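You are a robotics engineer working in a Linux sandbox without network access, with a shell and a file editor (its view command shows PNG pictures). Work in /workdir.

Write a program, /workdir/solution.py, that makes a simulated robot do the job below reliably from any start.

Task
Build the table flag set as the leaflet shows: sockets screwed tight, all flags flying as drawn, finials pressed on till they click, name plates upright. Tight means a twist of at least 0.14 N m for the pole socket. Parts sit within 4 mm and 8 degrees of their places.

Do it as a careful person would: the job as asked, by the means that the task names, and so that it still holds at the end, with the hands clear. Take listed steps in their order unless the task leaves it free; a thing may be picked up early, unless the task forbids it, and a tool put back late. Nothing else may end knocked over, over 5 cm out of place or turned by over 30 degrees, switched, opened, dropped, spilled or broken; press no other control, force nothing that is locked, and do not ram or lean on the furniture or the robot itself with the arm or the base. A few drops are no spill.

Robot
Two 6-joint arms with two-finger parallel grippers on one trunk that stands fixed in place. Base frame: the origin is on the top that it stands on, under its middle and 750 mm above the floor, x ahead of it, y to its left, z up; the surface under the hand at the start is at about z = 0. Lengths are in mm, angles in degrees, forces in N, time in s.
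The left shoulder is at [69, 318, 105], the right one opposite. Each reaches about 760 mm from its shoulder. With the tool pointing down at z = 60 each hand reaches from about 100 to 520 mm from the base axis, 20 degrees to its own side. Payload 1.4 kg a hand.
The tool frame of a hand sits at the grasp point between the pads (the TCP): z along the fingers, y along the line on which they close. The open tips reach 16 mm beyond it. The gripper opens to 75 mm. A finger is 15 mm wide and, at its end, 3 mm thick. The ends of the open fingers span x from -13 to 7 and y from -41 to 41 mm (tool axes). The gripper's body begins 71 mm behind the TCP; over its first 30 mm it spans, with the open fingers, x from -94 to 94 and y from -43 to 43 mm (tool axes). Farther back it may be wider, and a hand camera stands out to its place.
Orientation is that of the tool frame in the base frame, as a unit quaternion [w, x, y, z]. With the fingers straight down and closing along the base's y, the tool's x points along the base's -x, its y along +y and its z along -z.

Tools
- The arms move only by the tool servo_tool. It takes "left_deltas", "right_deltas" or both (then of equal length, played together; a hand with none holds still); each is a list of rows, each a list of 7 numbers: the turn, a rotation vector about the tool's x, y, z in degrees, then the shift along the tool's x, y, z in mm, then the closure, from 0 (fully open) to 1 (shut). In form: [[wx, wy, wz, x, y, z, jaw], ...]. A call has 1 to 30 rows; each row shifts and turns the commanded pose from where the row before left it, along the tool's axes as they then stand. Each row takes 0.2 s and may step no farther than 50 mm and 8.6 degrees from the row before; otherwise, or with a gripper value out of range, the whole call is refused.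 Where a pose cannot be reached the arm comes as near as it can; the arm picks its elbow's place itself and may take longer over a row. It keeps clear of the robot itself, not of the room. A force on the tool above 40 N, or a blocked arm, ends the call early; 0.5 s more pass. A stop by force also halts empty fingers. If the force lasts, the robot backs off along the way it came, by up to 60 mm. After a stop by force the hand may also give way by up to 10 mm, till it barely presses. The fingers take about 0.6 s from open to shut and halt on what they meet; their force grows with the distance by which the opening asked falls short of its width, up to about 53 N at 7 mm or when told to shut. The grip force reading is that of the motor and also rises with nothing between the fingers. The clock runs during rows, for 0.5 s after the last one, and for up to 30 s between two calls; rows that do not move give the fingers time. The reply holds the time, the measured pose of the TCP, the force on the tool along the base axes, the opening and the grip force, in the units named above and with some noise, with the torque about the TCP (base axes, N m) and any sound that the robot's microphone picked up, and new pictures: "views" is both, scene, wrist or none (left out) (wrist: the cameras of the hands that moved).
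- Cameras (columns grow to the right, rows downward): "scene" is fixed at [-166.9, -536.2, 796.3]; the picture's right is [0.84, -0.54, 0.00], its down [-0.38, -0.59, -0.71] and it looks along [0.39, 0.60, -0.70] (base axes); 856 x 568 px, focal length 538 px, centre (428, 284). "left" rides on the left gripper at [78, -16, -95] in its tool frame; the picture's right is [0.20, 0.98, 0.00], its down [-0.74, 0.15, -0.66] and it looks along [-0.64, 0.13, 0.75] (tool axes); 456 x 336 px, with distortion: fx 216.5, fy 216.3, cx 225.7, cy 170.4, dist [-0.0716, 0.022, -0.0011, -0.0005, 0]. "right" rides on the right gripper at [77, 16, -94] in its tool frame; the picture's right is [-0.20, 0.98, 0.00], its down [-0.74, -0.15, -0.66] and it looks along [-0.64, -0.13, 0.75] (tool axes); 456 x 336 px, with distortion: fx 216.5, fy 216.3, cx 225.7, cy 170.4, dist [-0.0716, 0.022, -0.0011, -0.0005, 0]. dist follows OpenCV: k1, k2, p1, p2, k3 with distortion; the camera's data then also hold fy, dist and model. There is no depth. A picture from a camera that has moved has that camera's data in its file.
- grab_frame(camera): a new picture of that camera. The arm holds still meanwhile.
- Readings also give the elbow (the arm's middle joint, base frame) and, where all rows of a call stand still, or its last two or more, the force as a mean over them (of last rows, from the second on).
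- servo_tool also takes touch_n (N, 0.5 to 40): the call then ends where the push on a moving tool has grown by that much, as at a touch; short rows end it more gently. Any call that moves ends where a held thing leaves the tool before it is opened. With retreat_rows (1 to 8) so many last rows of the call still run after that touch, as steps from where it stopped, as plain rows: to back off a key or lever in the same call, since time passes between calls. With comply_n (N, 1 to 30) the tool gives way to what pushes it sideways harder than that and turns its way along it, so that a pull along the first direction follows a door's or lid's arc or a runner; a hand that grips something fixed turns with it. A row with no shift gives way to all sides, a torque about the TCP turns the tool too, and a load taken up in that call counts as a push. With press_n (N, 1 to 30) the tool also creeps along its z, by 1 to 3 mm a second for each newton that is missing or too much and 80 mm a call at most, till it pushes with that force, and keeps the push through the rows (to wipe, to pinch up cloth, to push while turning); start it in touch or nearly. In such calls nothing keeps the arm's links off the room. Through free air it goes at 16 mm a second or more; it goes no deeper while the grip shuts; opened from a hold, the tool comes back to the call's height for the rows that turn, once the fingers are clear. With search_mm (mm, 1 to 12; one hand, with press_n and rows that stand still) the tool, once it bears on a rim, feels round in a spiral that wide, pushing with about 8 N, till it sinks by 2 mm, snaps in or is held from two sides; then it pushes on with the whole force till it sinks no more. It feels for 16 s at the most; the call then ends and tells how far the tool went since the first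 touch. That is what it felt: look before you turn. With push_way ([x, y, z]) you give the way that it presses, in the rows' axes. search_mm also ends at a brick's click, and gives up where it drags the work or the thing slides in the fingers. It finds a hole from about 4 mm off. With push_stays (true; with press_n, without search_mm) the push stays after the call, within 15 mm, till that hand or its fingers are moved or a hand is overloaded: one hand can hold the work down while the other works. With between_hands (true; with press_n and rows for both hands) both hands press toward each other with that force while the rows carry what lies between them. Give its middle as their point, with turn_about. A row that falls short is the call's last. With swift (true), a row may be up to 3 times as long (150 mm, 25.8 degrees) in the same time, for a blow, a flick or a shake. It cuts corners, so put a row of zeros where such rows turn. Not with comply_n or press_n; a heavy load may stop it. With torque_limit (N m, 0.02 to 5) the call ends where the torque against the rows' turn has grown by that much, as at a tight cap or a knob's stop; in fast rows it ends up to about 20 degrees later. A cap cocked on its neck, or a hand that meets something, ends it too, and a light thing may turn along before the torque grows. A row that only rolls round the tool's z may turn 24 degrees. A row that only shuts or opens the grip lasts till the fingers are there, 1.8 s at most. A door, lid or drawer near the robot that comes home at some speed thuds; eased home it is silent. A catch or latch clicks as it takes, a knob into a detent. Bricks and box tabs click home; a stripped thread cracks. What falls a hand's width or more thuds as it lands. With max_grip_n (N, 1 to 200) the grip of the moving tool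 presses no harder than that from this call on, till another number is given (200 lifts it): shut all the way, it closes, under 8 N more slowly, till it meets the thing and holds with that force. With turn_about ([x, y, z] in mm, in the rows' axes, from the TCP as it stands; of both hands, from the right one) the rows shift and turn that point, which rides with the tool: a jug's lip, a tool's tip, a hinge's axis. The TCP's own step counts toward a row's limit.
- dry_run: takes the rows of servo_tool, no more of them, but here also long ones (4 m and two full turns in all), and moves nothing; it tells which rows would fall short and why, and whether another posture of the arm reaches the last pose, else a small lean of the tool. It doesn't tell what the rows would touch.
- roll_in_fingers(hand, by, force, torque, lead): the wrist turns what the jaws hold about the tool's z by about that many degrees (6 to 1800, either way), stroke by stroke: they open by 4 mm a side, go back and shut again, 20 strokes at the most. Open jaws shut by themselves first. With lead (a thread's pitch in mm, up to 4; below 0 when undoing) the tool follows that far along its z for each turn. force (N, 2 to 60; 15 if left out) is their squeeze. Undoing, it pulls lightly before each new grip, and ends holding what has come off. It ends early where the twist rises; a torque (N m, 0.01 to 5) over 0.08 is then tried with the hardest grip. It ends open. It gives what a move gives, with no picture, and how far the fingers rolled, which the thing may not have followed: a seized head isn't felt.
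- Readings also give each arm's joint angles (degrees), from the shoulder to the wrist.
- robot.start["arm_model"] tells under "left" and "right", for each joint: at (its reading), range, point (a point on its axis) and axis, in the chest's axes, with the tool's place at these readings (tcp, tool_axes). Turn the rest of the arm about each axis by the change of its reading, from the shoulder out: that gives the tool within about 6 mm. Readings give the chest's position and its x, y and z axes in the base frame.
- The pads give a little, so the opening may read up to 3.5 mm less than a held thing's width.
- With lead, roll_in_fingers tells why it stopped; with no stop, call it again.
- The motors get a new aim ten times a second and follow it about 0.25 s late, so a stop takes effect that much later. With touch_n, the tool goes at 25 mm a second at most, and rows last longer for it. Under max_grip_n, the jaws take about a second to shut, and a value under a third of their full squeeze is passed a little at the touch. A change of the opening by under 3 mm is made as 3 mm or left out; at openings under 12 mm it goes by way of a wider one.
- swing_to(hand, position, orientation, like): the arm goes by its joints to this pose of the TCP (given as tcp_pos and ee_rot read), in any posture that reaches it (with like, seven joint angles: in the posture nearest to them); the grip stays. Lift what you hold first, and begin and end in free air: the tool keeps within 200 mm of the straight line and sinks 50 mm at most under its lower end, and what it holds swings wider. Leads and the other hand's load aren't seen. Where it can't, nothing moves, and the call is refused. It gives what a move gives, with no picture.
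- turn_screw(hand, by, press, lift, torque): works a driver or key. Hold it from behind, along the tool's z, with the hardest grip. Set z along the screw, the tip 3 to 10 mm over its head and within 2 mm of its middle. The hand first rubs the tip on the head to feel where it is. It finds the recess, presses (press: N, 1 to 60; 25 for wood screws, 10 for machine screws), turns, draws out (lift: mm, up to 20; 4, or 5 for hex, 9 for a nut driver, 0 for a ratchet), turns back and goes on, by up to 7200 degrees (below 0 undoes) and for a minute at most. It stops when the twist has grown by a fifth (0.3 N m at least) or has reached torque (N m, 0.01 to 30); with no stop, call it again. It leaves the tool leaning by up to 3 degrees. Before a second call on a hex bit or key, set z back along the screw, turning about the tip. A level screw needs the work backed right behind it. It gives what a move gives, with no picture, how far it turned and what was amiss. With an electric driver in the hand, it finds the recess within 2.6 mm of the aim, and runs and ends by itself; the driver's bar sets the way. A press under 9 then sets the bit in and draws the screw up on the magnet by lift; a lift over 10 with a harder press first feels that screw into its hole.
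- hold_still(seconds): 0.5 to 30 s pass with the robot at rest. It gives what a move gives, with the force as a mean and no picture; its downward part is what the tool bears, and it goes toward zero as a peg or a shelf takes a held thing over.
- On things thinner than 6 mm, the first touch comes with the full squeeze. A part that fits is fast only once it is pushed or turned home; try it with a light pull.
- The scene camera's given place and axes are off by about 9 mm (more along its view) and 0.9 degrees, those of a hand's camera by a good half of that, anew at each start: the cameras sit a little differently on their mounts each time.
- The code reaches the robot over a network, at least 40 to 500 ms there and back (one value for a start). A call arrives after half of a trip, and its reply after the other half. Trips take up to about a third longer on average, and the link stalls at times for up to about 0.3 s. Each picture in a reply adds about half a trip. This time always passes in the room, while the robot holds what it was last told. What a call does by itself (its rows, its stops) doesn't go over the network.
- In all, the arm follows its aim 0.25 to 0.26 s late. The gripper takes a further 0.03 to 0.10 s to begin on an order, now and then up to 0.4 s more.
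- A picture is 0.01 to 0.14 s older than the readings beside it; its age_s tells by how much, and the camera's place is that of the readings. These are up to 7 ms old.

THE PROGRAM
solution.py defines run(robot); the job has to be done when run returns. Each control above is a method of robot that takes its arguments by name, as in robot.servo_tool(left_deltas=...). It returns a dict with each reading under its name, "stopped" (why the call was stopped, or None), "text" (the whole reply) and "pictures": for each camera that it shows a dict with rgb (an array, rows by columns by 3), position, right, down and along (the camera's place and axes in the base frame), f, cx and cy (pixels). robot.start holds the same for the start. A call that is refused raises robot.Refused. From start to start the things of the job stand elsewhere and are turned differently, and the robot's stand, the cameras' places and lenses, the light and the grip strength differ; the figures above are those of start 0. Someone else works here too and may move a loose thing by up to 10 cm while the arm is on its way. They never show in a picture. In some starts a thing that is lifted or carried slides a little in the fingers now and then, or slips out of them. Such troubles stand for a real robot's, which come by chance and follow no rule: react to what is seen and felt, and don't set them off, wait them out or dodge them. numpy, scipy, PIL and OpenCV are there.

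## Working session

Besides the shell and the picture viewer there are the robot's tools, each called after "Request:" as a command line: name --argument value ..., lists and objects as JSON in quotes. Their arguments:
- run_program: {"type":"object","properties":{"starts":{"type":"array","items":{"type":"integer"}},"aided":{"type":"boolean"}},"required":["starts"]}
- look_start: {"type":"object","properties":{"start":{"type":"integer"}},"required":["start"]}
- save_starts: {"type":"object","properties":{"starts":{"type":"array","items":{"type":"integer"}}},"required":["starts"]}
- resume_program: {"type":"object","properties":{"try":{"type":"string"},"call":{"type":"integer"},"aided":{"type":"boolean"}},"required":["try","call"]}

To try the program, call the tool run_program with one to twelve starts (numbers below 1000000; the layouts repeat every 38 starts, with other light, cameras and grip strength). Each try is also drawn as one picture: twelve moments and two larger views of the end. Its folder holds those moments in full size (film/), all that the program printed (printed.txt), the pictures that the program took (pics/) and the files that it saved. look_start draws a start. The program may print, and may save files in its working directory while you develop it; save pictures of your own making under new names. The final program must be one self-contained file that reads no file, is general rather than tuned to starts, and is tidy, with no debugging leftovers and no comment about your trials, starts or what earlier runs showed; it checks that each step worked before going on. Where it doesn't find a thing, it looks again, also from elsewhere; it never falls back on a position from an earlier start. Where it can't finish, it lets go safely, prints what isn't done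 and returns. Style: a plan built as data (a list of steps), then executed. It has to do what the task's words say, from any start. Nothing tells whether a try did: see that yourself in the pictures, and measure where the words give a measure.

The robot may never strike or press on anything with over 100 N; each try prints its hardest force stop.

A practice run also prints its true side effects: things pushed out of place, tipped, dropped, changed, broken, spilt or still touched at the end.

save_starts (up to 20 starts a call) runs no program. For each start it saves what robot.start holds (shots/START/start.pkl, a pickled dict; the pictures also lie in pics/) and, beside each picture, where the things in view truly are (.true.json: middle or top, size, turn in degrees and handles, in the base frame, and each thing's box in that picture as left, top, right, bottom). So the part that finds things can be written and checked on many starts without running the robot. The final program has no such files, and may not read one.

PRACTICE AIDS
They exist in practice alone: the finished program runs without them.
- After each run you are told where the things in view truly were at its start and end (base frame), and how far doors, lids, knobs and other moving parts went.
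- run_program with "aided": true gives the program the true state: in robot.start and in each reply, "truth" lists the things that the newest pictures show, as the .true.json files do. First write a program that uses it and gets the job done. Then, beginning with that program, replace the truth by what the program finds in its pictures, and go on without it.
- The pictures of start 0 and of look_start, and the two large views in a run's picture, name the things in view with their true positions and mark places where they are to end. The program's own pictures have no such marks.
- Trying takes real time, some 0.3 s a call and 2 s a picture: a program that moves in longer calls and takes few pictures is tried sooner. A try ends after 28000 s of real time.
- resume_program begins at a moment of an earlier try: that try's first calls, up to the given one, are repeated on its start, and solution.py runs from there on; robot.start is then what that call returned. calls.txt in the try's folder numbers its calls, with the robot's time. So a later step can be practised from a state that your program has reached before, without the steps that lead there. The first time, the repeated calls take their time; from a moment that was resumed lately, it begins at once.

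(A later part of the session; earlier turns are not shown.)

```bash
cd /workdir && cat seg.sh; ls runs/041_start68 | tail -8; ./seg.sh 041_start68 945 70 200
```

```text
#!/bin/bash
# seg.sh run ck [lines] : the log from a checkpoint on
f=/workdir/runs/$1/out.txt; [ -f $f ] || f=/workdir/runs/$1/printed.txt
awk -v c="$2" '$1=="==" && $3==c {on=1} on' $f | grep -v "line up" | cut -c1-${4:-150} | head -${3:-30} | sed 's/^ *//; s/  */ /g'
ck_1125.pkl
ck_1153.pkl
ck_1196.pkl
film.png
out.txt
printed.txt
solution.py
views
== ck 945 clock 2716 cpu 123 next 0 press on the office finial
## press on the office finial 0
finial scores 0.78 0.97 (known 0.78 0.97), 1.0 mm from where it was, lean 88
move: left cost 9.4 w 15.2 grasp at [-11.51 3.08 13.4 ] tilt 68 goal [247.59 132.08 185.97] lean 0
confirmed 0.85 0.93 [ 0.12 -0.16 -0.04 -0.87 0.93 -0.15]
pick miss [ 1.1 -0.67 4.25 0.11 0.3 -0.21]
in hand: width 16.1 support 0.85 n 80 [ 0.2 -0.07 -0.22 0.7 -3.58 -0.02] [0.74 0.16 0.18 0.48 0.6 0.96]
move: left cost 1.2 w 15.2 grasp at [-13.56 3.72 13.9 ] tilt 64 goal [247.59 132.08 185.97] lean 0
in hand: width 16.1 support 0.84 n 80 [ 0.52 0.07 0.54 -0.22 2.98 0.08] [0.8 0.17 0.15 0.51 0.6 0.96]
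side view 0.78 n 151 [ 0.78 0.72 -1.28] way [-0. -0.91 0.41]
in hand: width 16.1 support 0.87 n 128 [-0.14 -0.02 -0. 0.05 0.16 0.02] [0.36 0.17 0.11 0.51 0.47 0.95]
top seen 0.77 n 222 [ 1.91 -3.09 -1.02] [0.34 0.11 0.09] from foot [ 2.43 -2.3 -7.36]
peck [0. 0.] above [0.33 1.12 2.11] reached [ 2.06 -1.02 -0.47] [ 2.63 -1.49 -0.46] [0.7 0. 2.3]
in hand: width 16.1 support 0.80 n 80 [ 0.71 -0.02 0.11 -0.17 0.02 -0.02] [0.78 0.17 0.18 0.51 0.61 0.96]
side view 0.76 n 143 [ 0.59 -1.94 0.65] way [ 0.02 -0.88 0.48]
in hand: width 16.1 support 0.84 n 128 [-0.3 -0.02 -0.02 0.08 0.25 -0.02] [0.36 0.17 0.12 0.51 0.5 0.95]
top seen 0.76 n 200 [ 0.09 2.83 -1.38] [0.35 0.11 0.09] from foot [-0.56 4.42 -8.26]
peck [0. 0.] above [-0.12 -0.13 2.22] reached [ 0.15 -1.85 -8.23] [ 0.15 -1.85 -8.23] [-0.8 -2.1 3.3]
press 9 [-0.49 -2.62 -2.7 ] [0.4 1.2 6.3] 15.7 
press 15 [-0.87 -3.77 -5.51] [-1.9 0.1 13.6] 15.7 
press 20 [-2.15 -4.97 -6.95] [-0.4 2.3 17.6] 15.7 
press 24 [-2.76 -4.77 -9.73] [-0.5 1.5 22.7] 15.7 
press 27 [ -2.84 -5.16 -10.47] [-1.5 4.2 23.4] 15.7 
press 30 [ -3.28 -5.94 -11.22] [-1.6 3.5 27.2] 15.7 
press 33 [ -3.76 -6.42 -11.97] [-2.8 1.9 31.8] 15.7 
TROUBLE at call 994 []
press on the office finial: the finial doesn't click
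in hand: width 15.7 support 0.81 n 79 [ 0.32 -0.06 -0.31 -0.06 -2.25 -0.09] [0.81 0.19 0.19 0.55 0.61 0.96]
== ck 996 clock 2856 cpu 126 next 0 press on the Germany finial
## press on the Germany finial 0
move: left cost 1.1 w 15.2 grasp at [-14.6 4.04 13.42] tilt 65 goal [352.59 132.5 186.05] lean 0
in hand: width 15.7 support 0.75 n 80 [-0.2 0.12 1. 0.82 4.21 0.16] [0.83 0.18 0.17 0.52 0.61 0.95]
side view 0.81 n 181 [ 0.07 -0.43 -0.84] way [ 0.08 -0.99 0.08]
in hand: width 15.7 support 0.81 n 129 [-0.58 -0.04 -0.11 -0.03 0.12 -0.03] [0.38 0.17 0.13 0.51 0.52 0.95]
top seen 0.83 n 216 [ 1.52 1.35 -1.75] [0.33 0.16 0.08] from foot [ 2.83 0.54 -5.13]
peck [0. 0.] above [-0.31 -0.26 3.46] reached [-0.96 -0.51 -6.69] [-0.96 -0.51 -6.69] [ 1.6 -1. 2.4]
press 9 [-0.86 -1.51 -3.35] [-0.6 1.8 6.6] 15.7 
press 15 [-1.38 -2.71 -6.35] [ 1.3 -1.7 14.4] 15.7 snap
== ck 1013 clock 2902 cpu 127 next 0 press on the office finial
## press on the office finial 1
finial scores 0.85 0.92 (known 0.85 0.92), 1.6 mm from where it was, lean 86
move: left cost 14.2 w 15.2 grasp at [-11.83 0. 5.34] tilt 105 goal [301.88 6.86 7.7 ] lean 86
confirmed 0.66 0.93 [-0.08 -0.3 -0.16 1.03 0.86 -0.05]
pole board seen 0.89 0.89 [-0.56 0.39 -0.12] [ 0.09 -0. 0.29]
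pick miss [-0.51 0.91 -0.96 0.01 0.35 0.15]
in hand: width 15.4 support 0.92 n 122 [-0.39 -0.31 -1.24 -0.19 1.21 -0.05] [0.44 0.15 0.5 0.7 0.64 0.96]
pole board seen 0.87 0.86 [ 0.68 0.14 -0.13] [0.17 0.05 0.37]
move: left cost 9.7 w 15.2 grasp at [-9.67 0.32 6.41] tilt 106 goal [301.88 6.86 7.7 ] lean 86
in hand: width 15.4 support 0.97 n 122 [-0.17 0.01 -0.08 0.13 -0.97 -0.07] [0.37 0.14 0.46 0.61 0.49 0.96]
set down miss [-0.51 1.39 1.18 0.3 0.16 -0.04]
finial scores 0.76 0.96 (known 0.71 0.92), 3.2 mm from where it was, lean 86
move: left cost 3.7 w 15.2 grasp at [-10.5 0. 16.35] tilt 52 goal [247.59 132.08 185.97] lean 0
confirmed 0.83 0.97 [-0.25 -0.18 -0.47 -1.53 -0.65 0.25]
pick miss [ 0.01 1.15 -0.46 0.24 0.18 -0.14]
in hand: width 15.4 support 0.87 n 62 [ 0.19 -0.04 -0.71 0.24 0.87 -0.01] [0.82 0.15 0.09 0.52 1.4 0.99]
move: left cost 0.7 w 15.2 grasp at [-9.81 0.05 15.53] tilt 53 goal [247.59 132.08 185.97] lean 0
in hand: width 15.4 support 0.87 n 62 [ 0.33 0.02 0.01 -0.1 -0.25 0. ] [0.83 0.15 0.09 0.55 1.43 0.99]
side view 0.73 n 165 [ 1.48 -4.8 0.07] way [ 0.02 -0.97 0.23]
in hand: width 15.4 support 0.85 n 100 [ 0.05 0.04 0.01 0.16 -0.08 -0. ] [0.37 0.14 0.08 0.55 0.99 0.99]
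top seen 0.74 n 220 [ 0.89 -2.16 -1.06] [0.36 0.11 0.1 ] from foot [ 1.21 -3.49 -6.79]
peck [0. 0.] above [ 0.1 -0.48 2.92] reached [ 0.41 -0.14 -7.61] [ 0.41 -0.14 -7.61] [ 0.3 -1.3 2.6]
press 9 [-1.19 -0.37 -2.45] [ 0. -0.3 6.9] 15.4 
press 15 [-2.64 -1.26 -5.86] [ 0. -0.3 13.4] 15.4 
press 20 [-4.5 -2.8 -7.44] [ 0.2 0.5 18. ] 15.4 
press 24 [ -5.94 -3.5 -10.07] [-0.2 1.2 20.4] 15.4 
press 27 [ -6.31 -3.55 -10.63] [-0.7 -0.7 24.7] 15.4 
press 30 [ -6.86 -4.33 -11.46] [-0.8 1.6 25.1] 15.4 
press 33 [ -8.34 -5.65 -12.03] [ 0.9 1.5 30.3] 15.4 
TROUBLE at call 1074 []
press on the office finial: the finial doesn't click
```

```bash
cd /workdir && cat tt.py; cat vv.py | head -50; cat vq.py; cat src/h_parts.py; cat src/o_poles.py
```

```text
import pickle,glob
def truth_at(run,call):
    T=pickle.load(open(f'/workdir/runs/{run}/views/{call:04d}.pkl','rb'))['truth'] or []
    if not isinstance(T,list): T=sum([v if isinstance(v,list) else v['things'] for v in T.values()],[])
    return T
def vcalls(run): return sorted(int(f[-8:-4]) for f in glob.glob(f'/workdir/runs/{run}/views/*.pkl'))
def track(run,name,lo,hi,near=None):
    last=None
    for c in vcalls(run):
        if lo<=c<=hi:
            s=sorted({(*map(int,t['centre']),int(t['yaw']),int(t['tilt'])) for t in truth_at(run,c) if name in t['name'] and 'yaw' in t and (near is None or abs(t['centre'][0]-near[0])+abs(t['centre'][1]-near[1])<near[2])})
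            if s and s!=last: print(c,*s,end='; '); last=s
    print()
# vv.py run kind half cols [calls...] : crops round the held thing (or the one of that kind nearest the picture's middle), with the believed outline
import sys,glob
from lg import *
from mont import mont
KINDS={k.name:k for k in [*[k for k in globals().values() if isinstance(k,Kind)],UNSEEN.kind,BASE,POLE_BOARD,FLAG_BOARD,SOCKET,FINIAL,POLE,TRAY,LEAFLET,*FLAGS,*PLATES]}
def vload(run,call):
    d=pickle.load(open(f'/workdir/runs/{run}/views/{call:04d}.pkl','rb')); v=unpack(d); v.things=[Thing(KINDS[n],p) for n,p,h in d['things']]; v.held=next((t for t,x in zip(v.things,d['things']) if x[2]),None); return v
def calls(run): return sorted(int(f[-8:-4]) for f in glob.glob(f'/workdir/runs/{run}/views/*.pkl'))
def shot(v,p,half,n=250,things=(),label=''):
    l=carry(inverse(v.camera),[p])[0]; c=to_pixels(l); h=half*FOCAL/max(l[2],60); s=n/(2*h); M=np.array([[-s,0,(c[0]+h)*s],[0,-s,(c[1]+h)*s]])
    im=cv2.warpAffine(np.clip(v.rgb*v.gains*1.15,0,255).astype(np.uint8)[...,::-1],M,(n,n),flags=cv2.INTER_CUBIC)
    for t in things:
        for u in trace(t.kind.solids,t.pose,v,()).pixels@M[:,:2].T+M[:,2]: cv2.circle(im,(int(u[0]*8),int(u[1]*8)),5,(0,255,0),-1,cv2.LINE_AA,3)
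    cv2.putText(im,label,(3,12),0,.45,(255,255,0),1); return im
if __name__=='__main__':
    run,kind,half,cols=sys.argv[1],sys.argv[2],float(sys.argv[3]),int(sys.argv[4]); cs=[int(c) for c in sys.argv[5:]] or calls(run); ims=[]
    if len(cs)==2 and cs[1]<0: cs=[c for c in calls(run) if cs[0]<=c<=-cs[1]]
    for c in cs:
        v=vload(run,c); ts=[t for t in v.things if kind in t.kind.name]
        t=v.held if v.held in ts else min(ts,key=lambda t:length(v.pixels([t.middle()])[0]-CENTRE)+length(t.middle()-v.camera[:3,3]))
        ims.append(shot(v,t.middle(),half,1000//cols,[t],f'{c}{"H" if t is v.held else ""}'))
    cv2.imwrite('/workdir/v/a.png',mont(ims,cols))
# vq.py half cols run:call[:kind] ... : crops round the held (either hand) or nearest thing's foot, with believed outlines of it and of near sockets
from vv import *
import os
half,cols=float(sys.argv[1]),int(sys.argv[2]); ims=[]
for a in sys.argv[3:]:
    run,cs,kind,*dz=a.split(':')
    run=run if 'start' in run else '040_start'+run
    for c in cs.split(','):
        v=vload(run,int(c)); ts=[t for t in v.things if kind in t.kind.name and 'board' not in t.kind.name]
        t=v.held if v.held in ts else min(ts,key=lambda t:length(v.pixels([t.pose[:3,3]])[0]-CENTRE)+length(t.pose[:3,3]-v.camera[:3,3]))
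        near=[s for s in v.things if s.kind is SOCKET and length(s.pose[:3,3]-t.pose[:3,3])<90]
        ims.append(shot(v,t.at(0,0,float(dz[0]) if dz else 0),half,1000//cols,[t]+near if not os.environ.get('BARE') else [],f'{run[-2:]} {c}{"H" if t is v.held else ""}'))
cv2.imwrite('/workdir/v/a.png',mont(ims,cols))


# ---------------------------------------------------------------- the set's parts
# A part's frame sits at the middle of its foot, z up. The base's x runs to the right as the leaflet shows it.

BASE_TOP, STUD_TOP, SLOT_TOP, BOARD_TOP, HOLDER_TOP = 22.0, 33.0, 30.0, 8.0, 34.0
STUDS = ((-135, 18), (-30, 18), (75, 18))
SLOTS = ((-95, -30), (110, -30))
HOLDERS = ((-60, 70), (0, 70), (60, 70))
RACKS = ((0, -90), (0, -55))
PLINTH = Solid([(x * (164.7 - short), y * (44.4 - narrow), z) for x in (1, -1) for y in (1, -1) for z, short, narrow in
                ((0, 0.6, 0.6), (0.6, 0, 0.6), (0.6, 0.6, 0), (19.2, 0, 1.8), (19.2, 1.8, 0), (21, 1.8, 1.8))], "mahogany")
BASE = Kind("base", [PLINTH] + [lathe([(21, 2.6), (33.5, 2.6)], "steel", at) for at in STUDS]
            + [box((x - 48.6, x + 48.6), (y - 6.7, y + 6.7), *layer) for x, y in SLOTS for layer in (((21, 29.6),), ((29.65, 29.7), "brass"))],
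            ("mahogany", "brass"), rims=[box((x - 46.1, x + 46.1), (y - 3.5, y + 3.5), (29.75, 29.8), "rim") for x, y in SLOTS])
SLAB = box((-99.4, 99.4), (-109.6, 109.6), (0, BOARD_TOP), "wood")
BOARD = Kind("board", [SLAB], ("wood",))
POLE_BOARD = Kind("pole board", [SLAB] + [lathe([(BOARD_TOP, 10), (HOLDER_TOP, 10)], None, at) for at in HOLDERS], ("wood",))
FLAG_BOARD = Kind("flag board", [SLAB] + [lathe([(BOARD_TOP, 4), (33, 4)], None, (x, 83)) for x in (-60, 0, 60)]
                  + [box((x - 50, x + 50), (y - 7, y + 7), (BOARD_TOP, 18)) for x, y in RACKS], ("wood",))
SOCKET = Kind("socket", [lathe([(0, 13.5), (14, 13.5)], "brass"), lathe([(14, 8.65), (38, 8.65)], "brass")],
              ("brass",), ((0, 0), (0, 101), (0, 180)), [rim(38.05, 8.6), rim(38.15, 4.2), rim(-0.05, 13.4), rim(-0.15, 3), rim(14.05, 13.4)])
FINIAL = Kind("finial", [lathe([(0, 7.15), (9, 7.2), (12, 7.75), (15, 7.6), (18, 6.2), (27.5, 0.3)], "brass")],
              ("brass",), ((0, 0), (0, 86), (0, 106)), [rim(-0.05, 7.1), rim(-0.15, 4.3)])
POLE = Kind("pole", [lathe([(0, 3.85), (157, 3.85), (158, 3.1)], "steel"), lathe([(78.6, 6.4), (82.8, 6.4)], "steel")], (), ((0, 0), (0, 90)))
POLE_END = lathe([(-13, 3.85), (-1, 3.85), (0, 3.1)], "steel")
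BARE_TOP = Kind("pole top", [POLE_END, lathe([(-50, 3.85), (-13, 3.85)], "steel"), lathe([(-158, 3.85), (-50, 3.85)])], rims=[rim(0.05, 3.2)])
CLAD_TOP = Kind("pole top", [POLE_END, lathe([(-38, 7.3), (-15, 7.3)], "sleeve"), lathe([(-75, 7.3), (-38, 7.3)])], rims=[rim(0.05, 3.2)])


def flag(name, bands, emblem=None):
    """A flag from its bands as (bottom, top, colour) and its emblem as (x, z, half width, half height, colour)."""
    solids = [lathe([(0, 7.3), (60, 7.3)], "pale")] + [box((7, 90.8), (-0.6, 0.6), band[:2], band[2]) for band in bands]
    if emblem:
        x, z, wide, high, colour = emblem
        solids.append(Solid([(x + wide * np.cos(a), y, z + high * np.sin(a)) for a in np.radians(range(0, 360, 30)) for y in (-0.7, 0.7)], colour))
    return Kind(name, solids, tuple(dict.fromkeys(solid.colour for solid in solids[1:] + solids[:1])), ((0, 0), (90, 0), (-90, 0)), [rim(-0.05, 7.2)])


FLAGS = (flag("Chinese flag", [(2, 58, "red")], (21, 44.5, 5, 5, "brass")),
         flag("office flag", [(10.5, 58, "blue"), (6.5, 10.5, "brass"), (2, 6.5, "blue")], (48.5, 36, 17, 14, "pale")),
         flag("German flag", [(20.7, 39.3, "red"), (2, 20.7, "brass"), (39.3, 58, "black")]))
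PLATES = (Kind("China plate", [box((-44.7, 44.7), (-1.9, 1.9), (0, 34.2), "brass")], ("brass",), ((0, 0), (90, 0))),
          Kind("Germany plate", [box((-44.7, 44.7), (-1.9, 1.9), (0, 34.2), "steel")], (), ((0, 0), (90, 0))))
PARTS = (SOCKET, POLE, FINIAL, *FLAGS, *PLATES)

HEAP = Solid([(15 + long * np.cos(a), wide * np.sin(a), z) for z, long, wide in ((45, 135, 100), (95, 120, 90), (150, 60, 50))
              for a in np.radians(range(0, 360, 30))])
TRAY = Kind("laundry tray", [box((-145.5, 145.5), (-109.5, 109.5), (0, 61), "grey"), HEAP])
LEADS = Kind("tray of leads", [box((-107, 107), (-258, 258), (0, 10.5), "black")], ("black",))
LEAFLET = Kind("leaflet", [box((-230, 230), (0, 325), (-25, 3))])


# ---------------------------------------------------------------- poles

POLE_GRIPS = Grips(POLE, 7.7, 24, 30, lambda x, height, tilt, depth: ((height - 60) / 45) ** 2 + ((abs(tilt) - 55) / 40) ** 2 + ((depth - 5) / 7) ** 2 + (tilt > 0),
                   [0], (48, 56, 64, 100, 120, 140), ROUND, np.arange(-130, 131, 10), (2, 6, 10))
POLE_PINCH_GRIPS = Grips(POLE, 7.7, 22, 30, lambda x, height, tilt, depth: 1.5 + ((height - 64) / 45) ** 2 + ((abs(tilt) - 90) / 25) ** 2 + (tilt > 0),
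                         [0], (54, 64, 98), ROUND, both_ways(range(60, 121, 10)), (11, 13), press=2)
POLE_SEATED, SOCKET_DEPTH = 36.0, 24.0
COLLAR_TOP, POLE_TOP = POLE_SEATED + 83, POLE_SEATED + 158


def pole_errand(cell, pole, k):
    def move(arm, grips, grasps, costs):
        return cheapest_move(cell, arm, pole, grips, grasps, costs, all_round(seat(cell, STUDS[k], POLE_SEATED)), 0, 40)

    return Errand(pole, (POLE_GRIPS, POLE_PINCH_GRIPS), 40, move)


def lay_down_pole(cell, thing):
    """Lays the nearest pole that stands in the way to a thing on the table, where it can be taken again; tells whether there was one."""
    near = {pole: length((pole.middle() - thing.middle())[:2]) for pole in cell.loose(POLE) if lean(pole.pose) < 45}
    for pole in sorted((pole for pole in near if near[pole] < 110), key=near.get):
        views = locate(cell, pole)
        moves = resting_moves(cell, pole, holds(cell, pole_errand(cell, pole, 1), pole), POLE.rests[1], (0, -5, 5, -10, 10))
        move = cheapest(move for move in itertools.islice(moves, 8) for lying in [Thing(POLE, move.resting)]
                        if next_move(cell, pole_errand(cell, lying, 1), lying, 0))
        if move:
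            print("    lay down", move.cost, move.resting[:3, 3], move.grasp[:3, 3], lean(move.grasp), lean(move.goal))
            pick(cell, pole, move, views, 40)
            set_down(cell, move, LIFT)
            return True
    return False


def changes(view, other, pixels):
    """How surely the view differs from another from the same place at these pixels."""
    here, there = (np.float32(sample(cv2.blur(each.rgb, (2, 2), anchor=(0, 0)), pixels - 0.5)) for each in (view, other))
    return ramp(length(here - there) / (length(here) + 60), 0.035, 0.13)


def along_poles(view, poles, heights, out, up=0):
    """The pixels at some heights of each of the poles, and so far to the side of its axis."""
    points = poles[:, None, :3, 3] + (heights + up)[:, None] * poles[:, None, :3, Z]
    return view.pixels(points + out * unit(np.cross(poles[:, None, :3, Z], points - view.camera[:3, 3])))


def pole_marks(view, empty, poles, heights):
    """How much it looks as if each of the poles passed these heights in a view, and not in the empty one; about 1 at best."""
    def edge(rgb, side):
        inner, outer, above, below = (np.float32(sample(rgb, along_poles(view, poles, heights, side * out, up)))
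                                      for out, up in ((3.3, 0), (4.5, 0), (3.3, 0.6), (3.3, -0.6)))
        slope = np.maximum(length(inner - outer) - length(above - below), 0)
        return slope / (slope + 0.06 * (length(inner) + 60))

    inside, outside = (np.mean([changes(view, empty, along_poles(view, poles, heights, out)) for out in outs], 0)
                       for outs in ((-3, -1.5, 0, 1.5, 3), (-6, -4.8, 4.8, 6)))
    edges = sum(edge(view.rgb, side) - 0.7 * edge(empty.rgb, side) for side in (1, -1)) / 2
    return (0.7 * (inside - outside) + 0.6 * edges) * sample(view.open, along_poles(view, poles, heights, 0)) / 255


def foot_marks(view, empty, pole, slides):
    """For each slide of a pole along itself, how well its foot then ends what has changed in a view."""
    heights = slides - 3.3 * np.tan(np.arcsin(unit(view.camera[:3, 3] - pole[:3, 3]) @ pole[:3, Z]))
    changed = np.sort([changes(view, empty, along_poles(view, pole[None], heights, out))[0] for out in (-2.8, -1.4, 0, 1.4, 2.8)], 0)[2:].mean(0)
    return np.cumsum(((changed - 0.45) * sample(view.open, along_poles(view, pole[None], heights, 0))[0] / 255)[::-1])[::-1]


class PoleInsertion(Insertion):
    """A pole may swing in the fingers, which its own camera doesn't show. So the other hand watches it along the closing line,
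    and tells it from the background by a first picture in which it stands aside."""

    def __init__(self, cell, move, k):
        super().__init__(cell, move, cell.base, SOCKET_DEPTH, (1.3, 1.3), 10)
        self.socket, self.watcher, self.empty, self.tool_aside = cell.mounted[SOCKET, k], cell.other(self.arm), None, None

    def sight_base(self, views):
        super().sight_base([view.behind(self.watcher) if view.side == self.arm.side else view for view in views])

    def posture_aside(self):
        arm, tool = self.arm, self.tool(HOVER + 14)
        postures = arm.solve(shift(*np.outer(unit(np.cross(tool[:3, Y], UP)), (-20, 20, -13, 13))) @ tool)
        return postures[np.minimum(arm.leeway(postures), self.cell.space(arm).clearance(np.nan_to_num(postures))).clip(None, (9, 9, 4, 4)).argmax()]

    def arrive(self):
        self.cell.go(self.arm, self.posture_aside())
        self.sight_base([check_grip(self.arm)])

    def watch_costs(self, watcher, postures):
        """What it costs to look askew to the closing line, to miss stretches of the pole, or to have another in line; the holding hand needs its room."""
        tools, marks = watcher.frames(postures)[:, 6], carry(self.socket.pose, np.outer((8, 25, 42, 52, 62, 74, 130), UP))
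        eye, points = watcher.build.camera[:3, 3], carry(inverse(tools), marks)
        hidden = (np.abs(to_pixels(carry(inverse(watcher.build.camera), points)) - CENTRE) > (225, 165)).any(-1)
        for solid, T in gripper_pieces(np.eye(4), OPENING - 8):
            hidden |= solid.entry(carry(inverse(T), [eye])[0], points - eye) < 1
        ways = unit((carry(tools, [eye])[:, 0] - marks[0]) * (1, 1, 0))
        square = (ways @ self.arm.tool[:3, Y]) ** 2
        costs = np.where((square > 0.35) & ~hidden[:, 1:4].any(1), 5 * (1 - square) + hidden.sum(1), np.inf)
        for pole in self.cell.all(POLE):
            costs += 2 * (pole is not self.part) * ramp(np.abs(ways @ unit((pole.pose[:3, 3] - marks[0]) * (1, 1, 0))), 0.94, 0.99)
        for height in (HOVER, -SOCKET_DEPTH):
            rated = cheap_first(np.arange(len(costs)), costs, 300)[0]
            space = self.cell.space(watcher, watcher.hand(OPENING), beside=self.arm.postures(self.tool(height)))
            costs[np.setdiff1d(np.arange(len(costs)), rated[space.clearance(postures[rated]) > 10] if len(rated) else [])] = np.inf
        return costs

    def side_view(self):
        """A new picture from the watching hand and the empty one, both placed by where they show the socket."""
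        view, socket = self.watcher.look(), self.socket.pose
        across = np.column_stack(grid(*[np.arange(-18, 18.1, 1.5)] * 2)) @ view.camera[:3, :2].T
        starts = shift(*across.T) @ socket
        fits = [fit_outline(SOCKET.drawn, start, [view], (3, 3, 3, 0.05, 0.05, 0.05), self.part.pieces(), (4, 3, 2))
                for start in (socket, starts[(agreement(SOCKET, starts, [view], 2) - length(across) / 200).argmax()])]
        fit = max(fits, key=lambda fit: fit.support + agreement(SOCKET, fit.pose[None], [view])[0])
        print(f"    socket from the side {fit.support:.2f}", fit.pose[:3, 3] - socket[:3, 3], "way", unit(view.camera[:3, 3] - socket[:3, 3]) @ self.arm.tool[:3, :3])
        if fit.support < 0.45:
            raise Unseen("the socket doesn't show from the side")
        self.empty.camera = view.camera
        return [each.moved(socket @ inverse(fit.pose), 0.2) for each in (view, self.empty)]

    def seen_pole(self, view, empty):
        """The pose, swung and shifted between the pads, at which a side view shows the held pole."""
        arm, known = self.arm, self.part.pose
        pads = carry(arm.grasp, [(-2, 0, 7)])[0, Z]
        out, swing = grid(np.arange(-24, 24.1, 0.4), np.arange(-22, 22.1))
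        at_pads = out + pads * np.radians(swing)
        out, swing, at_pads = (each[np.abs(at_pads) < 12] for each in (out, swing, at_pads))
        ways = np.block([[unit(np.cross(arm.tool[:3, Y], known[:3, Z])), 0, 0, 0], [0, 0, 0, arm.tool[:3, Y]]])
        heights = np.arange(max(7, 7 - self.place()[Z]), 150, 2.0)
        heights = heights[np.abs(heights - pads) > 9]
        weights = np.interp(heights, (40, 90), (1, 0.4))
        scores = pole_marks(view, empty, nudge(known, np.column_stack([out, swing]) @ ways), heights) @ weights - (at_pads / 6) ** 2 - (swing / 10) ** 2
        belief = np.exp(2 * (scores - scores.max())) * (np.abs(out - out[scores.argmax()]) < 2)
        found = np.average([out, swing], 1, belief)
        print(f"    pole from the side {scores.max():.1f} / {scores[np.abs(out - found[0]) > 4].max():.1f}", found)
        if scores.max() < 4:
            raise Unseen("the pole doesn't show from the side")
        return nudge(known, found @ ways)

    def measure(self):
        """Sets the pole to where both hands see it over its socket, and tells how far that moves its foot."""
        arm, before, slides = self.arm, self.part.pose, np.arange(-15, 25, 0.5)
        self.sight_base([check_grip(arm)])
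        view, empty = self.side_view()
        pole = self.seen_pole(view, empty)
        marks = foot_marks(view, empty, pole, slides) + foot_marks(empty, view, self.tool_aside @ inverse(arm.tool) @ pole, slides)
        self.part.pose = twist(untwist(pole @ shift(z=slides[(marks - (slides / 5) ** 2 / 2).argmax()])))
        arm.taken = arm.grasp = twist(untwist(inverse(self.part.pose) @ arm.tool))
        print("    pole measured", offset(self.part.pose, before), self.place())
        return length(offset(self.part.pose, before) * (1, 1, 0.4, 0.6, 0.6, 0))

    def take_sight(self, helped):
        cell, arm = self.cell, self.arm
        for first in (not helped, False):
            try:
                cell.busy = arm
                if not first:
                    arm.glide(arm.frames(self.posture_aside())[6], 6)
                self.tool_aside = arm.tool
                self.empty = cell.look_at(self.socket.at(0, 0, 50), 175, skip=[self.part, self.socket], elevation=22, rate=self.watch_costs)
                for height in (HOVER + 10, HOVER + 1, HOVER + 1, HOVER + 1):
                    self.line_up(height, 2)
                    if self.measure() < 1.2 and height < HOVER + 10:
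                        break
                return unit((arm.tool[:3, Y] @ cell.base.pose[:3, :3]) * (1, 1, 0)) + UP
            except Unseen as trouble:
                print(trouble)
            finally:
                cell.busy = None
        self.empty = None
        fit_grasp(arm, [arm.look()])
        return super().take_sight(True)

    def in_mouth(self):
        """Whether the pole passes through the mouth of the socket, and not beside its neck."""
        pole = self.part.pose
        with contextlib.suppress(Unseen):
            pole = self.seen_pole(*self.side_view()) if self.empty else pole
        astray = carry(inverse(pole), [self.socket.at(0, 0, SOCKET.size[Z])])[0, :2]
        print("    pole astray", astray)
        return length(astray) < 6.5

    def peck(self):
        return super().peck() and self.in_mouth()


def place_pole(cell, k):
    if (POLE, k) in cell.mounted:
        return check_seat(cell, POLE, k)
    move = fetch(cell, POLE, pole_errand, k)
    arm, pole, insertion = move.arm, move.arm.held, PoleInsertion(cell, move, k)
    insertion.run()
    lower(arm, seat(cell, STUDS[k], POLE_SEATED), SOCKET_DEPTH, 9)
    insertion.sight_base([check_grip(arm)])
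    if not insertion.in_mouth():
        raise Trouble("the pole stands beside its socket")
    let_go(arm)
    pole.pose, cell.mounted[POLE, k] = seat(cell, STUDS[k], POLE_SEATED), pole
    withdraw(arm)
    check_seat(cell, POLE, k, arm.look())
```

```bash
cd /workdir && python - <<'EOF'
from tt import *
for r,lo,hi in (('041_start68',400,660),('041_start69',580,700),('041_start67',470,940)):
    print(r); track(r,'flag pole',lo,hi)
EOF
```

```text
041_start68
404 (288, 415, 87, -90, 0) (348, 415, 87, -90, 0) (408, 415, 87, -90, 0); 411 (285, 417, 87, -86, 3) (348, 415, 87, -90, 0) (408, 415, 87, -90, 0); 422 (287, 418, 128, -87, 3) (348, 415, 87, -90, 0) (408, 415, 87, -90, 0); 424 (258, 117, 155, -133, 1) (348, 415, 87, -90, 0) (408, 415, 87, -90, 0); 430 (259, 134, 153, -132, 0) (348, 415, 87, -90, 0) (408, 415, 87, -90, 0); 434 (258, 133, 154, -132, 1) (348, 415, 87, -90, 0) (408, 415, 87, -90, 0); 438 (258, 133, 163, -132, 1) (348, 415, 87, -90, 0) (408, 415, 87, -90, 0); 441 (258, 132, 173, -132, 0) (348, 415, 87, -90, 0) (408, 415, 87, -90, 0); 448 (258, 133, 172, -132, 0) (348, 415, 87, -90, 0) (408, 415, 87, -90, 0); 450 (257, 133, 156, -132, 1) (348, 415, 87, -90, 0) (408, 415, 87, -90, 0); 454 (264, 179, 121, -139, 37) (348, 415, 87, -90, 0) (408, 415, 87, -90, 0); 457 (264, 237, 19, 170, 95) (348, 415, 87, -90, 0) (408, 415, 87, -90, 0); 481 (264, 237, 19, 170, 95) (348, 415, 87, -90, 0) (408, 416, 125, -90, 0); 484 (264, 237, 19, 170, 95) (348, 415, 87, -90, 0) (362, 114, 153, 95, 1); 490 (264, 237, 19, 170, 95) (348, 415, 87, -90, 0) (363, 134, 152, 95, 0); 494 (264, 237, 19, 170, 95) (348, 415, 87, -90, 0) (363, 136, 143, 95, 1); 498 (264, 237, 19, 170, 95) (348, 415, 87, -90, 0) (363, 134, 147, 95, 0); 502 (264, 237, 19, 170, 95) (348, 415, 87, -90, 0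) (363, 135, 159, 95, 1); 506 (264, 237, 19, 170, 95) (348, 415, 87, -90, 0) (363, 135, 147, 95, 0); 508 (264, 237, 19, 170, 95) (348, 415, 87, -90, 0) (363, 135, 133, 95, 0); 512 (264, 237, 19, 170, 95) (348, 415, 87, -90, 0) (364, 135, 115, 98, 0); 532 (267, 235, 53, 171, 96) (348, 415, 87, -90, 0) (364, 135, 115, 98, 0); 534 (167, 113, 149, -1, 179) (348, 415, 87, -90, 0) (364, 135, 115, 98, 0); 536 (168, 113, 149, -1, 179) (348, 415, 87, -90, 0) (364, 135, 115, 98, 0); 539 (157, 131, 147, -1, 179) (348, 415, 87, -90, 0) (364, 135, 115, 98, 0); 543 (154, 134, 142, 0, 179) (348, 415, 87, -90, 0) (364, 135, 115, 98, 0); 544 (154, 134, 141, 0, 179) (348, 415, 87, -90, 0) (364, 135, 115, 98, 0); 547 (153, 134, 142, 0, 179) (348, 415, 87, -90, 0) (364, 135, 115, 98, 0); 548 (153, 133, 142, 0, 179) (348, 415, 87, -90, 0) (364, 135, 115, 98, 0); 551 (154, 133, 138, -1, 180) (348, 415, 87, -90, 0) (364, 135, 115, 98, 0); 554 (152, 133, 142, -3, 178) (348, 415, 87, -90, 0) (364, 135, 115, 98, 0); 559 (279, 134, 156, -138, 175) (348, 415, 87, -90, 0) (364, 135, 115, 98, 0); 562 (279, 133, 156, -138, 175) (348, 415, 87, -90, 0) (364, 135, 115, 98, 0); 565 (258, 134, 154, -138, 175) (348, 415, 87, -90, 0) (364, 135, 115, 98, 0); 569 (258, 135, 141, -138, 179) (348, 415, 87, -90, 0) (364, 135, 115, 98, 0); 573 (258, 134, 157, -138, 179) (348, 415, 87, -90, 0) (364, 135, 115, 98, 0); 577 (258, 135, 171, -138, 179) (348, 415, 87, -90, 0) (364, 135, 115, 98, 0); 584 (259, 135, 174, -138, 179) (348, 415, 87, -90, 0) (364, 135, 115, 98, 0); 586 (259, 135, 158, -138, 179) (348, 415, 87, -90, 0) (364, 135, 115, 98, 0); 590 (259, 133, 115, -138, 180) (348, 415, 87, -90, 0) (364, 135, 115, 98, 0); 608 (259, 133, 115, -138, 180) (349, 415, 126, -91, 1) (364, 135, 115, 98, 0); 611 (171, 129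, 154, -72, 1) (259, 133, 115, -138, 180) (364, 135, 115, 98, 0); 617 (155, 132, 152, -72, 1) (259, 133, 115, -138, 180) (364, 135, 115, 98, 0); 621 (154, 132, 158, -72, 0) (259, 133, 115, -138, 180) (364, 135, 115, 98, 0); 625 (153, 132, 174, -72, 0) (259, 133, 115, -138, 180) (364, 135, 115, 98, 0); 628 (154, 133, 189, -72, 0) (259, 133, 115, -138, 180) (364, 135, 115, 98, 0); 635 (155, 134, 189, -72, 0) (259, 133, 115, -138, 180) (364, 135, 115, 98, 0); 637 (155, 134, 174, -73, 0) (259, 133, 115, -138, 180) (364, 135, 115, 98, 0); 641 (154, 132, 115, -61, 0) (259, 133, 115, -138, 180) (364, 135, 115, 98, 0); 
041_start69
580 (334, 133, 115, -137, 2) (337, 30, 134, -153, 1) (411, 371, 87, -90, 0); 583 (335, 134, 115, -137, 1) (336, 30, 115, -153, 0) (411, 371, 87, -90, 0); 602 (335, 134, 115, -137, 1) (336, 30, 115, -153, 0) (410, 372, 124, -90, 0); 604 (335, 134, 115, -137, 1) (336, 30, 115, -153, 0) (355, -68, 152, -154, 1); 606 (335, 134, 115, -137, 1) (336, 30, 115, -153, 0) (355, -69, 151, -154, 1); 609 (335, 134, 115, -137, 1) (336, 30, 115, -153, 0) (337, -76, 155, -154, 0); 613 (335, 134, 115, -137, 1) (336, -74, 152, -153, 1) (336, 30, 115, -153, 0); 617 (335, -76, 172, -154, 0) (335, 134, 115, -137, 1) (336, 30, 115, -153, 0); 621 (334, -76, 187, -154, 1) (335, 134, 115, -137, 1) (336, 30, 115, -153, 0); 628 (335, 134, 115, -137, 1) (336, -73, 184, -154, 1) (336, 30, 115, -153, 0); 630 (335, 134, 115, -137, 1) (336, -72, 169, -154, 1) (336, 30, 115, -153, 0); 634 (231, -97, 22, 36, 104) (336, 30, 115, -153, 0) (336, 135, 115, -137, 0); 663 (230, -95, 58, -24, 104) (336, 30, 115, -153, 0) (336, 135, 115, -137, 0); 665 (336, 30, 115, -153, 0) (336, 135, 115, -137, 0) (353, -69, 156, 4, 179); 668 (336, 30, 115, -153, 0) (336, 135, 115, -137, 0) (353, -69, 155, 4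, 179); 671 (336, -74, 155, 4, 180) (336, 30, 115, -153, 0) (336, 135, 115, -137, 0); 675 (335, -76, 154, 4, 179) (336, 30, 115, -153, 0) (336, 135, 115, -137, 0); 682 (334, -74, 139, 4, 179) (336, 30, 115, -153, 0) (336, 135, 115, -137, 0); 684 (334, -75, 123, 3, 179) (336, 30, 115, -153, 0) (336, 135, 115, -137, 0); 688 (336, -75, 115, 3, 180) (336, 30, 115, -153, 0) (336, 135, 115, -137, 0); 
041_start67
481 (288, 315, 87, -90, 0) (346, 313, 87, -101, 3) (408, 315, 87, -90, 0); 494 (287, 314, 126, -88, 1) (347, 315, 87, -101, 0) (406, 315, 87, -90, 0); 496 (347, 315, 87, -101, 0) (406, 315, 87, -90, 0) (415, -21, 155, -142, 1); 502 (347, 315, 87, -101, 0) (406, 315, 87, -90, 0) (421, 1, 155, -142, 1); 506 (347, 315, 87, -101, 0) (406, 315, 87, -90, 0) (422, -1, 141, -142, 0); 507 (347, 315, 87, -101, 0) (406, 315, 87, -90, 0) (421, -1, 140, -142, 0); 510 (347, 315, 87, -101, 0) (406, 315, 87, -90, 0) (418, -3, 148, -142, 1); 514 (347, 315, 87, -101, 0) (406, 315, 87, -90, 0) (420, -1, 167, -142, 0); 521 (347, 315, 87, -101, 0) (406, 315, 87, -90, 0) (417, -1, 162, -142, 1); 523 (347, 315, 87, -101, 0) (406, 315, 87, -90, 0) (416, -1, 145, -142, 1); 527 (347, 315, 87, -101, 0) (406, 315, 87, -90, 0) (457, -63, 18, -20, 100); 550 (346, 315, 87, -101, 0) (405, 316, 124, -85, 0) (457, -63, 18, -20, 100); 552 (346, 315, 87, -101, 0) (347, -52, 151, -135, 0) (457, -63, 18, -20, 100); 554 (346, 315, 87, -101, 0) (347, -53, 151, -135, 0) (457, -63, 18, -20, 100); 557 (329, -57, 149, -135, 0) (346, 315, 87, -101, 0) (457, -63, 18, -20, 100); 561 (329, -57, 144, -135, 0) (346, 315, 87, -101, 0) (457, -63, 18, -20, 100); 565 (330, -58, 149, -135, 1) (346, 315, 87, -101, 0) (457, -63, 18, -20, 100); 569 (330, -57, 158, -135, 0) (346, 315, 87, -101, 0) (457, -63, 18, -20, 100); 576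 (328, -54, 145, -135, 1) (346, 315, 87, -101, 0) (457, -63, 18, -20, 100); 578 (328, -53, 139, -135, 2) (346, 315, 87, -101, 0) (457, -63, 18, -20, 100); 582 (346, 315, 87, -101, 0) (392, -126, 16, 8, 99) (457, -63, 18, -25, 100); 609 (344, 316, 124, -100, 1) (392, -126, 16, 8, 99) (457, -63, 18, -25, 100); 611 (257, -112, 154, -158, 1) (392, -126, 16, 8, 99) (457, -63, 18, -25, 100); 614 (257, -112, 153, -158, 1) (392, -126, 16, 8, 99) (457, -63, 18, -25, 100); 617 (236, -111, 151, -158, 1) (392, -126, 16, 8, 99) (457, -63, 18, -25, 100); 621 (240, -112, 152, -158, 1) (392, -126, 16, 8, 99) (457, -63, 18, -25, 100); 628 (241, -110, 143, -158, 0) (392, -126, 16, 8, 99) (457, -63, 18, -25, 100); 630 (241, -110, 127, -158, 0) (392, -126, 16, 8, 99) (457, -63, 18, -25, 100); 631 (241, -110, 126, -158, 0) (392, -126, 16, 8, 99) (457, -63, 18, -25, 100); 634 (241, -111, 115, -158, 0) (392, -126, 16, 9, 99) (457, -63, 18, -25, 100); 661 (241, -111, 115, -158, 0) (394, -126, 53, 8, 99) (457, -63, 18, -25, 100); 665 (241, -111, 115, -158, 0) (324, -37, 155, -99, 1) (457, -63, 18, -25, 100); 671 (241, -111, 115, -158, 0) (328, -56, 154, -99, 0) (457, -63, 18, -25, 100); 675 (241, -111, 115, -158, 0) (329, -57, 147, -99, 0) (457, -63, 18, -25, 100); 679 (241, -111, 115, -158, 0) (330, -57, 152, -99, 0) (457, -63, 18, -25, 100); 683 (241, -111, 115, -158, 0) (329, -57, 164, -99, 0) (457, -63, 18, -25, 100); 690 (241, -111, 115, -158, 0) (327, -58, 155, -99, 0) (457, -63, 18, -25, 100); 692 (241, -111, 115, -158, 0) (327, -58, 139, -99, 1) (457, -63, 18, -25, 100); 696 (241, -111, 115, -158, 0) (312, -71, 29, -119, 92) (457, -63, 18, -25, 100); 724 (241, -111, 115, -158, 0) (312, -71, 29, -119, 92) (458, -64, 54, -22, 100); 726 (241, -111, 115, -158, 0) (312, -71, 29, -119, 92) (412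, 13, 154, -47, 176); 728 (241, -111, 115, -158, 0) (312, -71, 29, -119, 92) (411, 13, 154, -47, 176); 731 (241, -111, 115, -158, 0) (312, -71, 29, -119, 92) (419, -7, 153, -46, 176); 735 (241, -111, 115, -158, 0) (312, -71, 29, -119, 92) (419, 0, 144, -46, 179); 739 (241, -111, 115, -158, 0) (312, -71, 29, -119, 92) (418, 0, 154, -46, 179); 743 (241, -111, 115, -158, 0) (312, -71, 29, -119, 92) (418, -1, 166, -46, 179); 750 (241, -111, 115, -158, 0) (312, -71, 29, -119, 92) (416, -2, 162, -46, 179); 752 (241, -111, 115, -158, 0) (312, -71, 29, -119, 92) (416, -3, 146, -46, 178); 756 (241, -111, 115, -158, 0) (312, -71, 29, -119, 92) (423, -58, 21, 37, 77); 784 (241, -111, 115, -158, 0) (312, -71, 29, -119, 92) (423, -59, 58, 37, 77); 787 (241, -111, 115, -158, 0) (312, -71, 29, -119, 92) (346, -63, 155, -57, 1); 793 (241, -111, 115, -158, 0) (312, -71, 29, -119, 92) (328, -57, 154, -57, 1); 797 (241, -111, 115, -158, 0) (312, -71, 29, -119, 92) (328, -56, 156, -56, 0); 801 (241, -111, 115, -158, 0) (312, -71, 29, -119, 92) (330, -57, 174, -56, 1); 805 (241, -111, 115, -158, 0) (312, -71, 29, -119, 92) (331, -57, 182, -57, 1); 812 (241, -111, 115, -158, 0) (312, -71, 29, -119, 92) (330, -58, 175, -56, 1); 814 (241, -111, 115, -158, 0) (312, -71, 29, -119, 92) (330, -60, 156, -56, 1); 818 (241, -111, 115, -158, 0) (287, -152, 20, -170, 78) (312, -71, 29, -119, 92); 846 (241, -111, 115, -158, 0) (287, -152, 20, -170, 78) (315, -68, 67, -120, 92); 849 (241, -111, 115, -158, 0) (287, -152, 20, -170, 78) (393, -1, 157, -96, 179); 851 (241, -111, 115, -158, 0) (287, -152, 20, -170, 78) (392, -1, 156, -96, 179); 854 (241, -111, 115, -158, 0) (287, -152, 20, -170, 78) (413, -2, 153, -96, 179); 855 (241, -111, 115, -158, 0) (287, -152, 20, -170, 78) (413, -2, 152, -96, 179); 858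 (241, -111, 115, -158, 0) (287, -152, 20, -170, 78) (420, -1, 142, -96, 180); 862 (241, -111, 115, -158, 0) (287, -152, 20, -170, 78) (421, -2, 146, -96, 180); 865 (241, -111, 115, -158, 0) (287, -152, 20, -170, 78) (420, -1, 152, -96, 180); 866 (241, -111, 115, -158, 0) (287, -152, 20, -170, 78) (419, -1, 151, -96, 180); 872 (241, -111, 115, -158, 0) (287, -152, 20, -170, 78) (418, -3, 139, -96, 179); 874 (241, -111, 115, -158, 0) (287, -152, 20, -170, 78) (419, -2, 126, -96, 179); 878 (241, -111, 115, -158, 0) (287, -152, 20, -170, 78) (420, -1, 115, -96, 180); 896 (241, -111, 115, -158, 0) (287, -153, 59, -171, 79) (420, -1, 115, -96, 180); 898 (241, -111, 115, -158, 0) (325, -78, 156, 63, 176) (420, -1, 115, -96, 180); 905 (241, -111, 115, -158, 0) (328, -56, 155, 64, 176) (420, -1, 115, -96, 180); 908 (241, -111, 115, -158, 0) (331, -57, 144, 64, 180) (420, -1, 115, -96, 180); 909 (241, -111, 115, -158, 0) (331, -57, 143, 64, 180) (420, -1, 115, -96, 180); 912 (241, -111, 115, -158, 0) (329, -56, 159, 64, 179) (420, -1, 115, -96, 180); 913 (241, -111, 115, -158, 0) (329, -56, 158, 64, 179) (420, -1, 115, -96, 180); 916 (241, -111, 115, -158, 0) (330, -56, 171, 64, 179) (420, -1, 115, -96, 180); 921 (241, -111, 115, -158, 0) (328, -56, 139, 64, 179) (420, -1, 115, -96, 180); 923 (241, -111, 115, -158, 0) (329, -56, 127, 64, 179) (420, -1, 115, -96, 180); 927 (241, -111, 115, -158, 0) (330, -56, 115, 64, 180) (420, -1, 115, -96, 180); 
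```

```bash
cd /workdir && ./seg.sh 041_start68 408 45 170; echo; ./seg.sh 041_start69 587 45 170
```

```text
== ck 408 clock 1258 cpu 68 next 0 stand the office pole in its socket
## stand the office pole in its socket 0
pole scores 0.93 0.93 (known 0.93 0.93), 2.9 mm from where it was, lean 3
move: left cost 0.0 w 7.7 grasp at [ 2.73 0. 62.09] tilt 50 goal [244.22 133.24 35.53] lean 0
confirmed 0.95 0.95 [-0.11 -0.14 0.35 -0.17 -0.06 -0.88]
pole board seen 0.87 0.98 [ 0.36 -0.59 0.68] [-0.07 0.08 0.08]
pick miss [ 0.12 -0.15 -0.8 -0.15 0.03 -0.15]
pole board seen 0.80 0.91 [-1.54 -0.57 0.59] [0.11 0.01 0.14]
move: left cost 0.0 w 7.7 grasp at [ 1.47 0. 61.7 ] tilt 50 goal [244.22 133.24 35.53] lean 0
base seen 0.69 0.95 [-1.11 -1.86 0.93] [-0.18 0.31 0.42]
base seen 0.66 0.93 [-0.37 0.19 -0.18] [-0.01 -0.02 0.19]
socket from the side 0.86 [ 0.08 -0.84 -1.28] way [ 0.5 0.82 -0.28]
pole from the side 29.5 / 14.6 [ 1.32 -0. ]
pole measured [ -0.24 1.28 -11.1 0. 0.1 0.05] [0.36 1.03 1.29]
base seen 0.66 0.90 [0.48 0.43 0.26] [-0.03 0. -0.02]
socket from the side 0.85 [-0.51 -0.98 -1.3 ] way [ 0.49 0.82 -0.28]
pole from the side 23.8 / 15.9 [ 0.35 -0. ]
pole measured [-0.05 0.37 -4.57 0.01 0.01 0. ] [-1.06 -0.53 -1.79]
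base seen 0.68 0.93 [-0.44 -0.53 -0.1 ] [ 0. -0.02 -0.18]
socket from the side 0.87 [ 0.33 -0.62 -1.15] way [ 0.5 0.81 -0.29]
pole from the side 21.0 / 14.0 [ 0.3 -0.01]
pole measured [ 0.12 0.3 -13.07 0.01 0.01 0. ] [ 1.28 0.49 -6.45]
base seen 0.66 0.93 [0.05 0.09 0.19] [-0. 0.02 0.04]
socket from the side 0.85 [ 0.09 -0.67 -1.15] way [ 0.5 0.82 -0.28]
pole from the side 18.5 / 13.2 [ 0.11 -0.15]
pole measured [ -0.14 -0.14 -15.02 0.16 0. -0.09] [ 0.23 -0.27 -11.26]
peck [0. 0.] above [ 0.28 -0. 4.31] reached [ -1.44 -0.29 -11.77] [ -1.44 -0.29 -11.77] [-0.1 1.3 1.7]
socket from the side 0.85 [-0.04 -0.9 -0.93] way [ 0.49 0.83 -0.27]
pole from the side 14.3 / 10.2 [0.41 0. ]
pole astray [-0.13 -1.37]
lower -4.378008717614563 [ -1.24 0.14 -16.61 0.01 0.16 0.03] [0.2 0.1 1.8] 44.1 7.0
base seen 0.66 0.91 [-0.64 -0.32 -0.14] [-0.02 0.05 0.01]
socket from the side 0.83 [ 0.63 -0.55 -0.85] way [ 0.49 0.83 -0.27]
pole from the side 12.0 / 9.8 [-0.3 0.17]
pole astray [-0. -2.11]
base seen 0.57 0.84 [ 0.12 -0.3 -0.75] [-0.01 0.07 0.09]
base seen 0.25 0.89 [-0.05 0.63 -0. ] [-0.07 -0.07 0.07]
seat support 0.47
pole scores 0.73 0.73 (known 0.41 0.41), 113.1 mm from where it was, lean 89
pole scores 0.82 0.82 (known 0.38 0.38), 136.3 mm from where it was, lean 84
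in seat? pole -23.652157451636512 [ 15.31 172.18 -27.39]
in seat? pole -23.652157451636512 [ 15.31 172.18 -27.39]
TROUBLE at call 465 []
stand the office pole in its socket: the pole is not in its seat
== ck 465 clock 1406 cpu 78 next 0 stand the Germany pole in its socket

== ck 587 clock 1686 cpu 97 next 0 stand the Germany pole in its socket
## stand the Germany pole in its socket 0
pole scores 0.98 0.98 (known 0.98 0.98), 1.6 mm from where it was, lean 0
move: left cost 0.2 w 7.7 grasp at [ 0.81 1.41 62.47] tilt 40 goal [338. -68.51 36.2 ] lean 0
confirmed 0.92 0.92 [ 0.21 -0.34 0.04 -0.16 -0.01 0.17]
pole board seen 0.89 0.94 [-0.69 -0.11 0.15] [-0.02 -0.09 -0.12]
pick miss [ 0.21 -0.1 -0.77 0.04 0.12 -0.04]
pole board seen 0.87 0.97 [-0.84 0.07 0.39] [-0.02 -0.07 -0.14]
move: left cost 0.0 w 7.7 grasp at [ 0.65 1.13 60.04] tilt 40 goal [338. -68.51 36.2 ] lean 0
base seen 0.52 0.99 [0.46 0.48 1.34] [ 0.08 0.03 -0.1 ]
base seen 0.57 0.98 [-0.61 0.1 -0.17] [-0.07 0.01 0.05]
socket from the side 0.75 [-0.15 -2.08 -0.24] way [ 0.31 0.91 -0.27]
pole from the side 21.0 / 10.9 [ 0.54 -0.82]
pole measured [ -0.81 -0.2 -11.59 -0.21 0.8 -0.01] [1.1 0.01 2.18]
base seen 0.56 0.99 [-0.25 -0.54 0.21] [ 0.01 0. -0.04]
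socket from the side 0.82 [ 0.72 -3.52 0.65] way [ 0.3 0.91 -0.27]
pole from the side 17.4 / 9.7 [-0.58 0.62]
pole measured [ 0.61 0.25 -15.08 0.12 -0.61 0.06] [ -2.28 1.28 -15.57]
base seen 0.54 0.93 [-0.49 0.2 -0.04] [-0.09 0.03 -0.05]
socket from the side 0.77 [ 0.85 -2.98 0.3 ] way [ 0.3 0.91 -0.27]
pole from the side 11.3 / 8.6 [-0.1 -0.33]
pole measured [ -0.04 0.05 -15. -0.09 0.32 0. ] [ 0.03 -0.93 -11.43]
base seen 0.51 0.94 [ 0.34 0.07 -0.24] [-0.02 -0.01 0.06]
socket from the side 0.78 [ 0.73 -2.52 -0.11] way [ 0.3 0.92 -0.26]
pole from the side 8.0 / 6.6 [-1.87 1.74]
pole measured [ 2.11 0.55 -15. 0.49 -1.67 0. ] [ 0.6 1.08 -10.75]
peck [0. 0.] above [0.28 0.18 2.78] reached [ -3.37 0.27 -13.53] [ -3.37 0.27 -13.53] [ 1.3 -13.7 3.9]
socket from the side 0.79 [ 0.38 -2.25 -0.51] way [ 0.29 0.91 -0.28]
pole from the side 5.9 / 4.9 [ 3.64 -1.91]
pole astray [-3.7 -0.25]
lower -4.916997003030545 [ -1.38 1.14 -15.4 0.51 0.19 -0.07] [ 1.5 -6.9 2.4] 47.4 6.9
base seen 0.51 0.94 [0.24 0.15 0.03] [0.02 0.02 0.04]
socket from the side 0.76 [ 0.23 -2.19 -0.58] way [ 0.3 0.91 -0.29]
pole from the side 8.4 / 7.7 [ 2.9 -1.92]
pole astray [-5.58 0.74]
base seen 0.59 0.96 [ 0.17 1.3 -1.08] [ 0.04 -0.03 0.06]
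base seen 0.09 0.76 [-0.76 -0.97 0.5 ] [-0.12 -0.05 0.03]
seat support 0.46
pole scores 0.90 0.90 (known 0.49 0.49), 144.4 mm from where it was, lean 75
pole scores 0.89 0.89 (known 0.51 0.51), 144.2 mm from where it was, lean 77
in seat? pole -29.887201866228096 [ 44.25 -180.42 -33.86]
in seat? pole -29.887201866228096 [ 44.25 -180.42 -33.86]
TROUBLE at call 647 []
stand the Germany pole in its socket: the pole is not in its seat
== ck 647 clock 1825 cpu 106 next 0 stand the Germany pole in its socket
```

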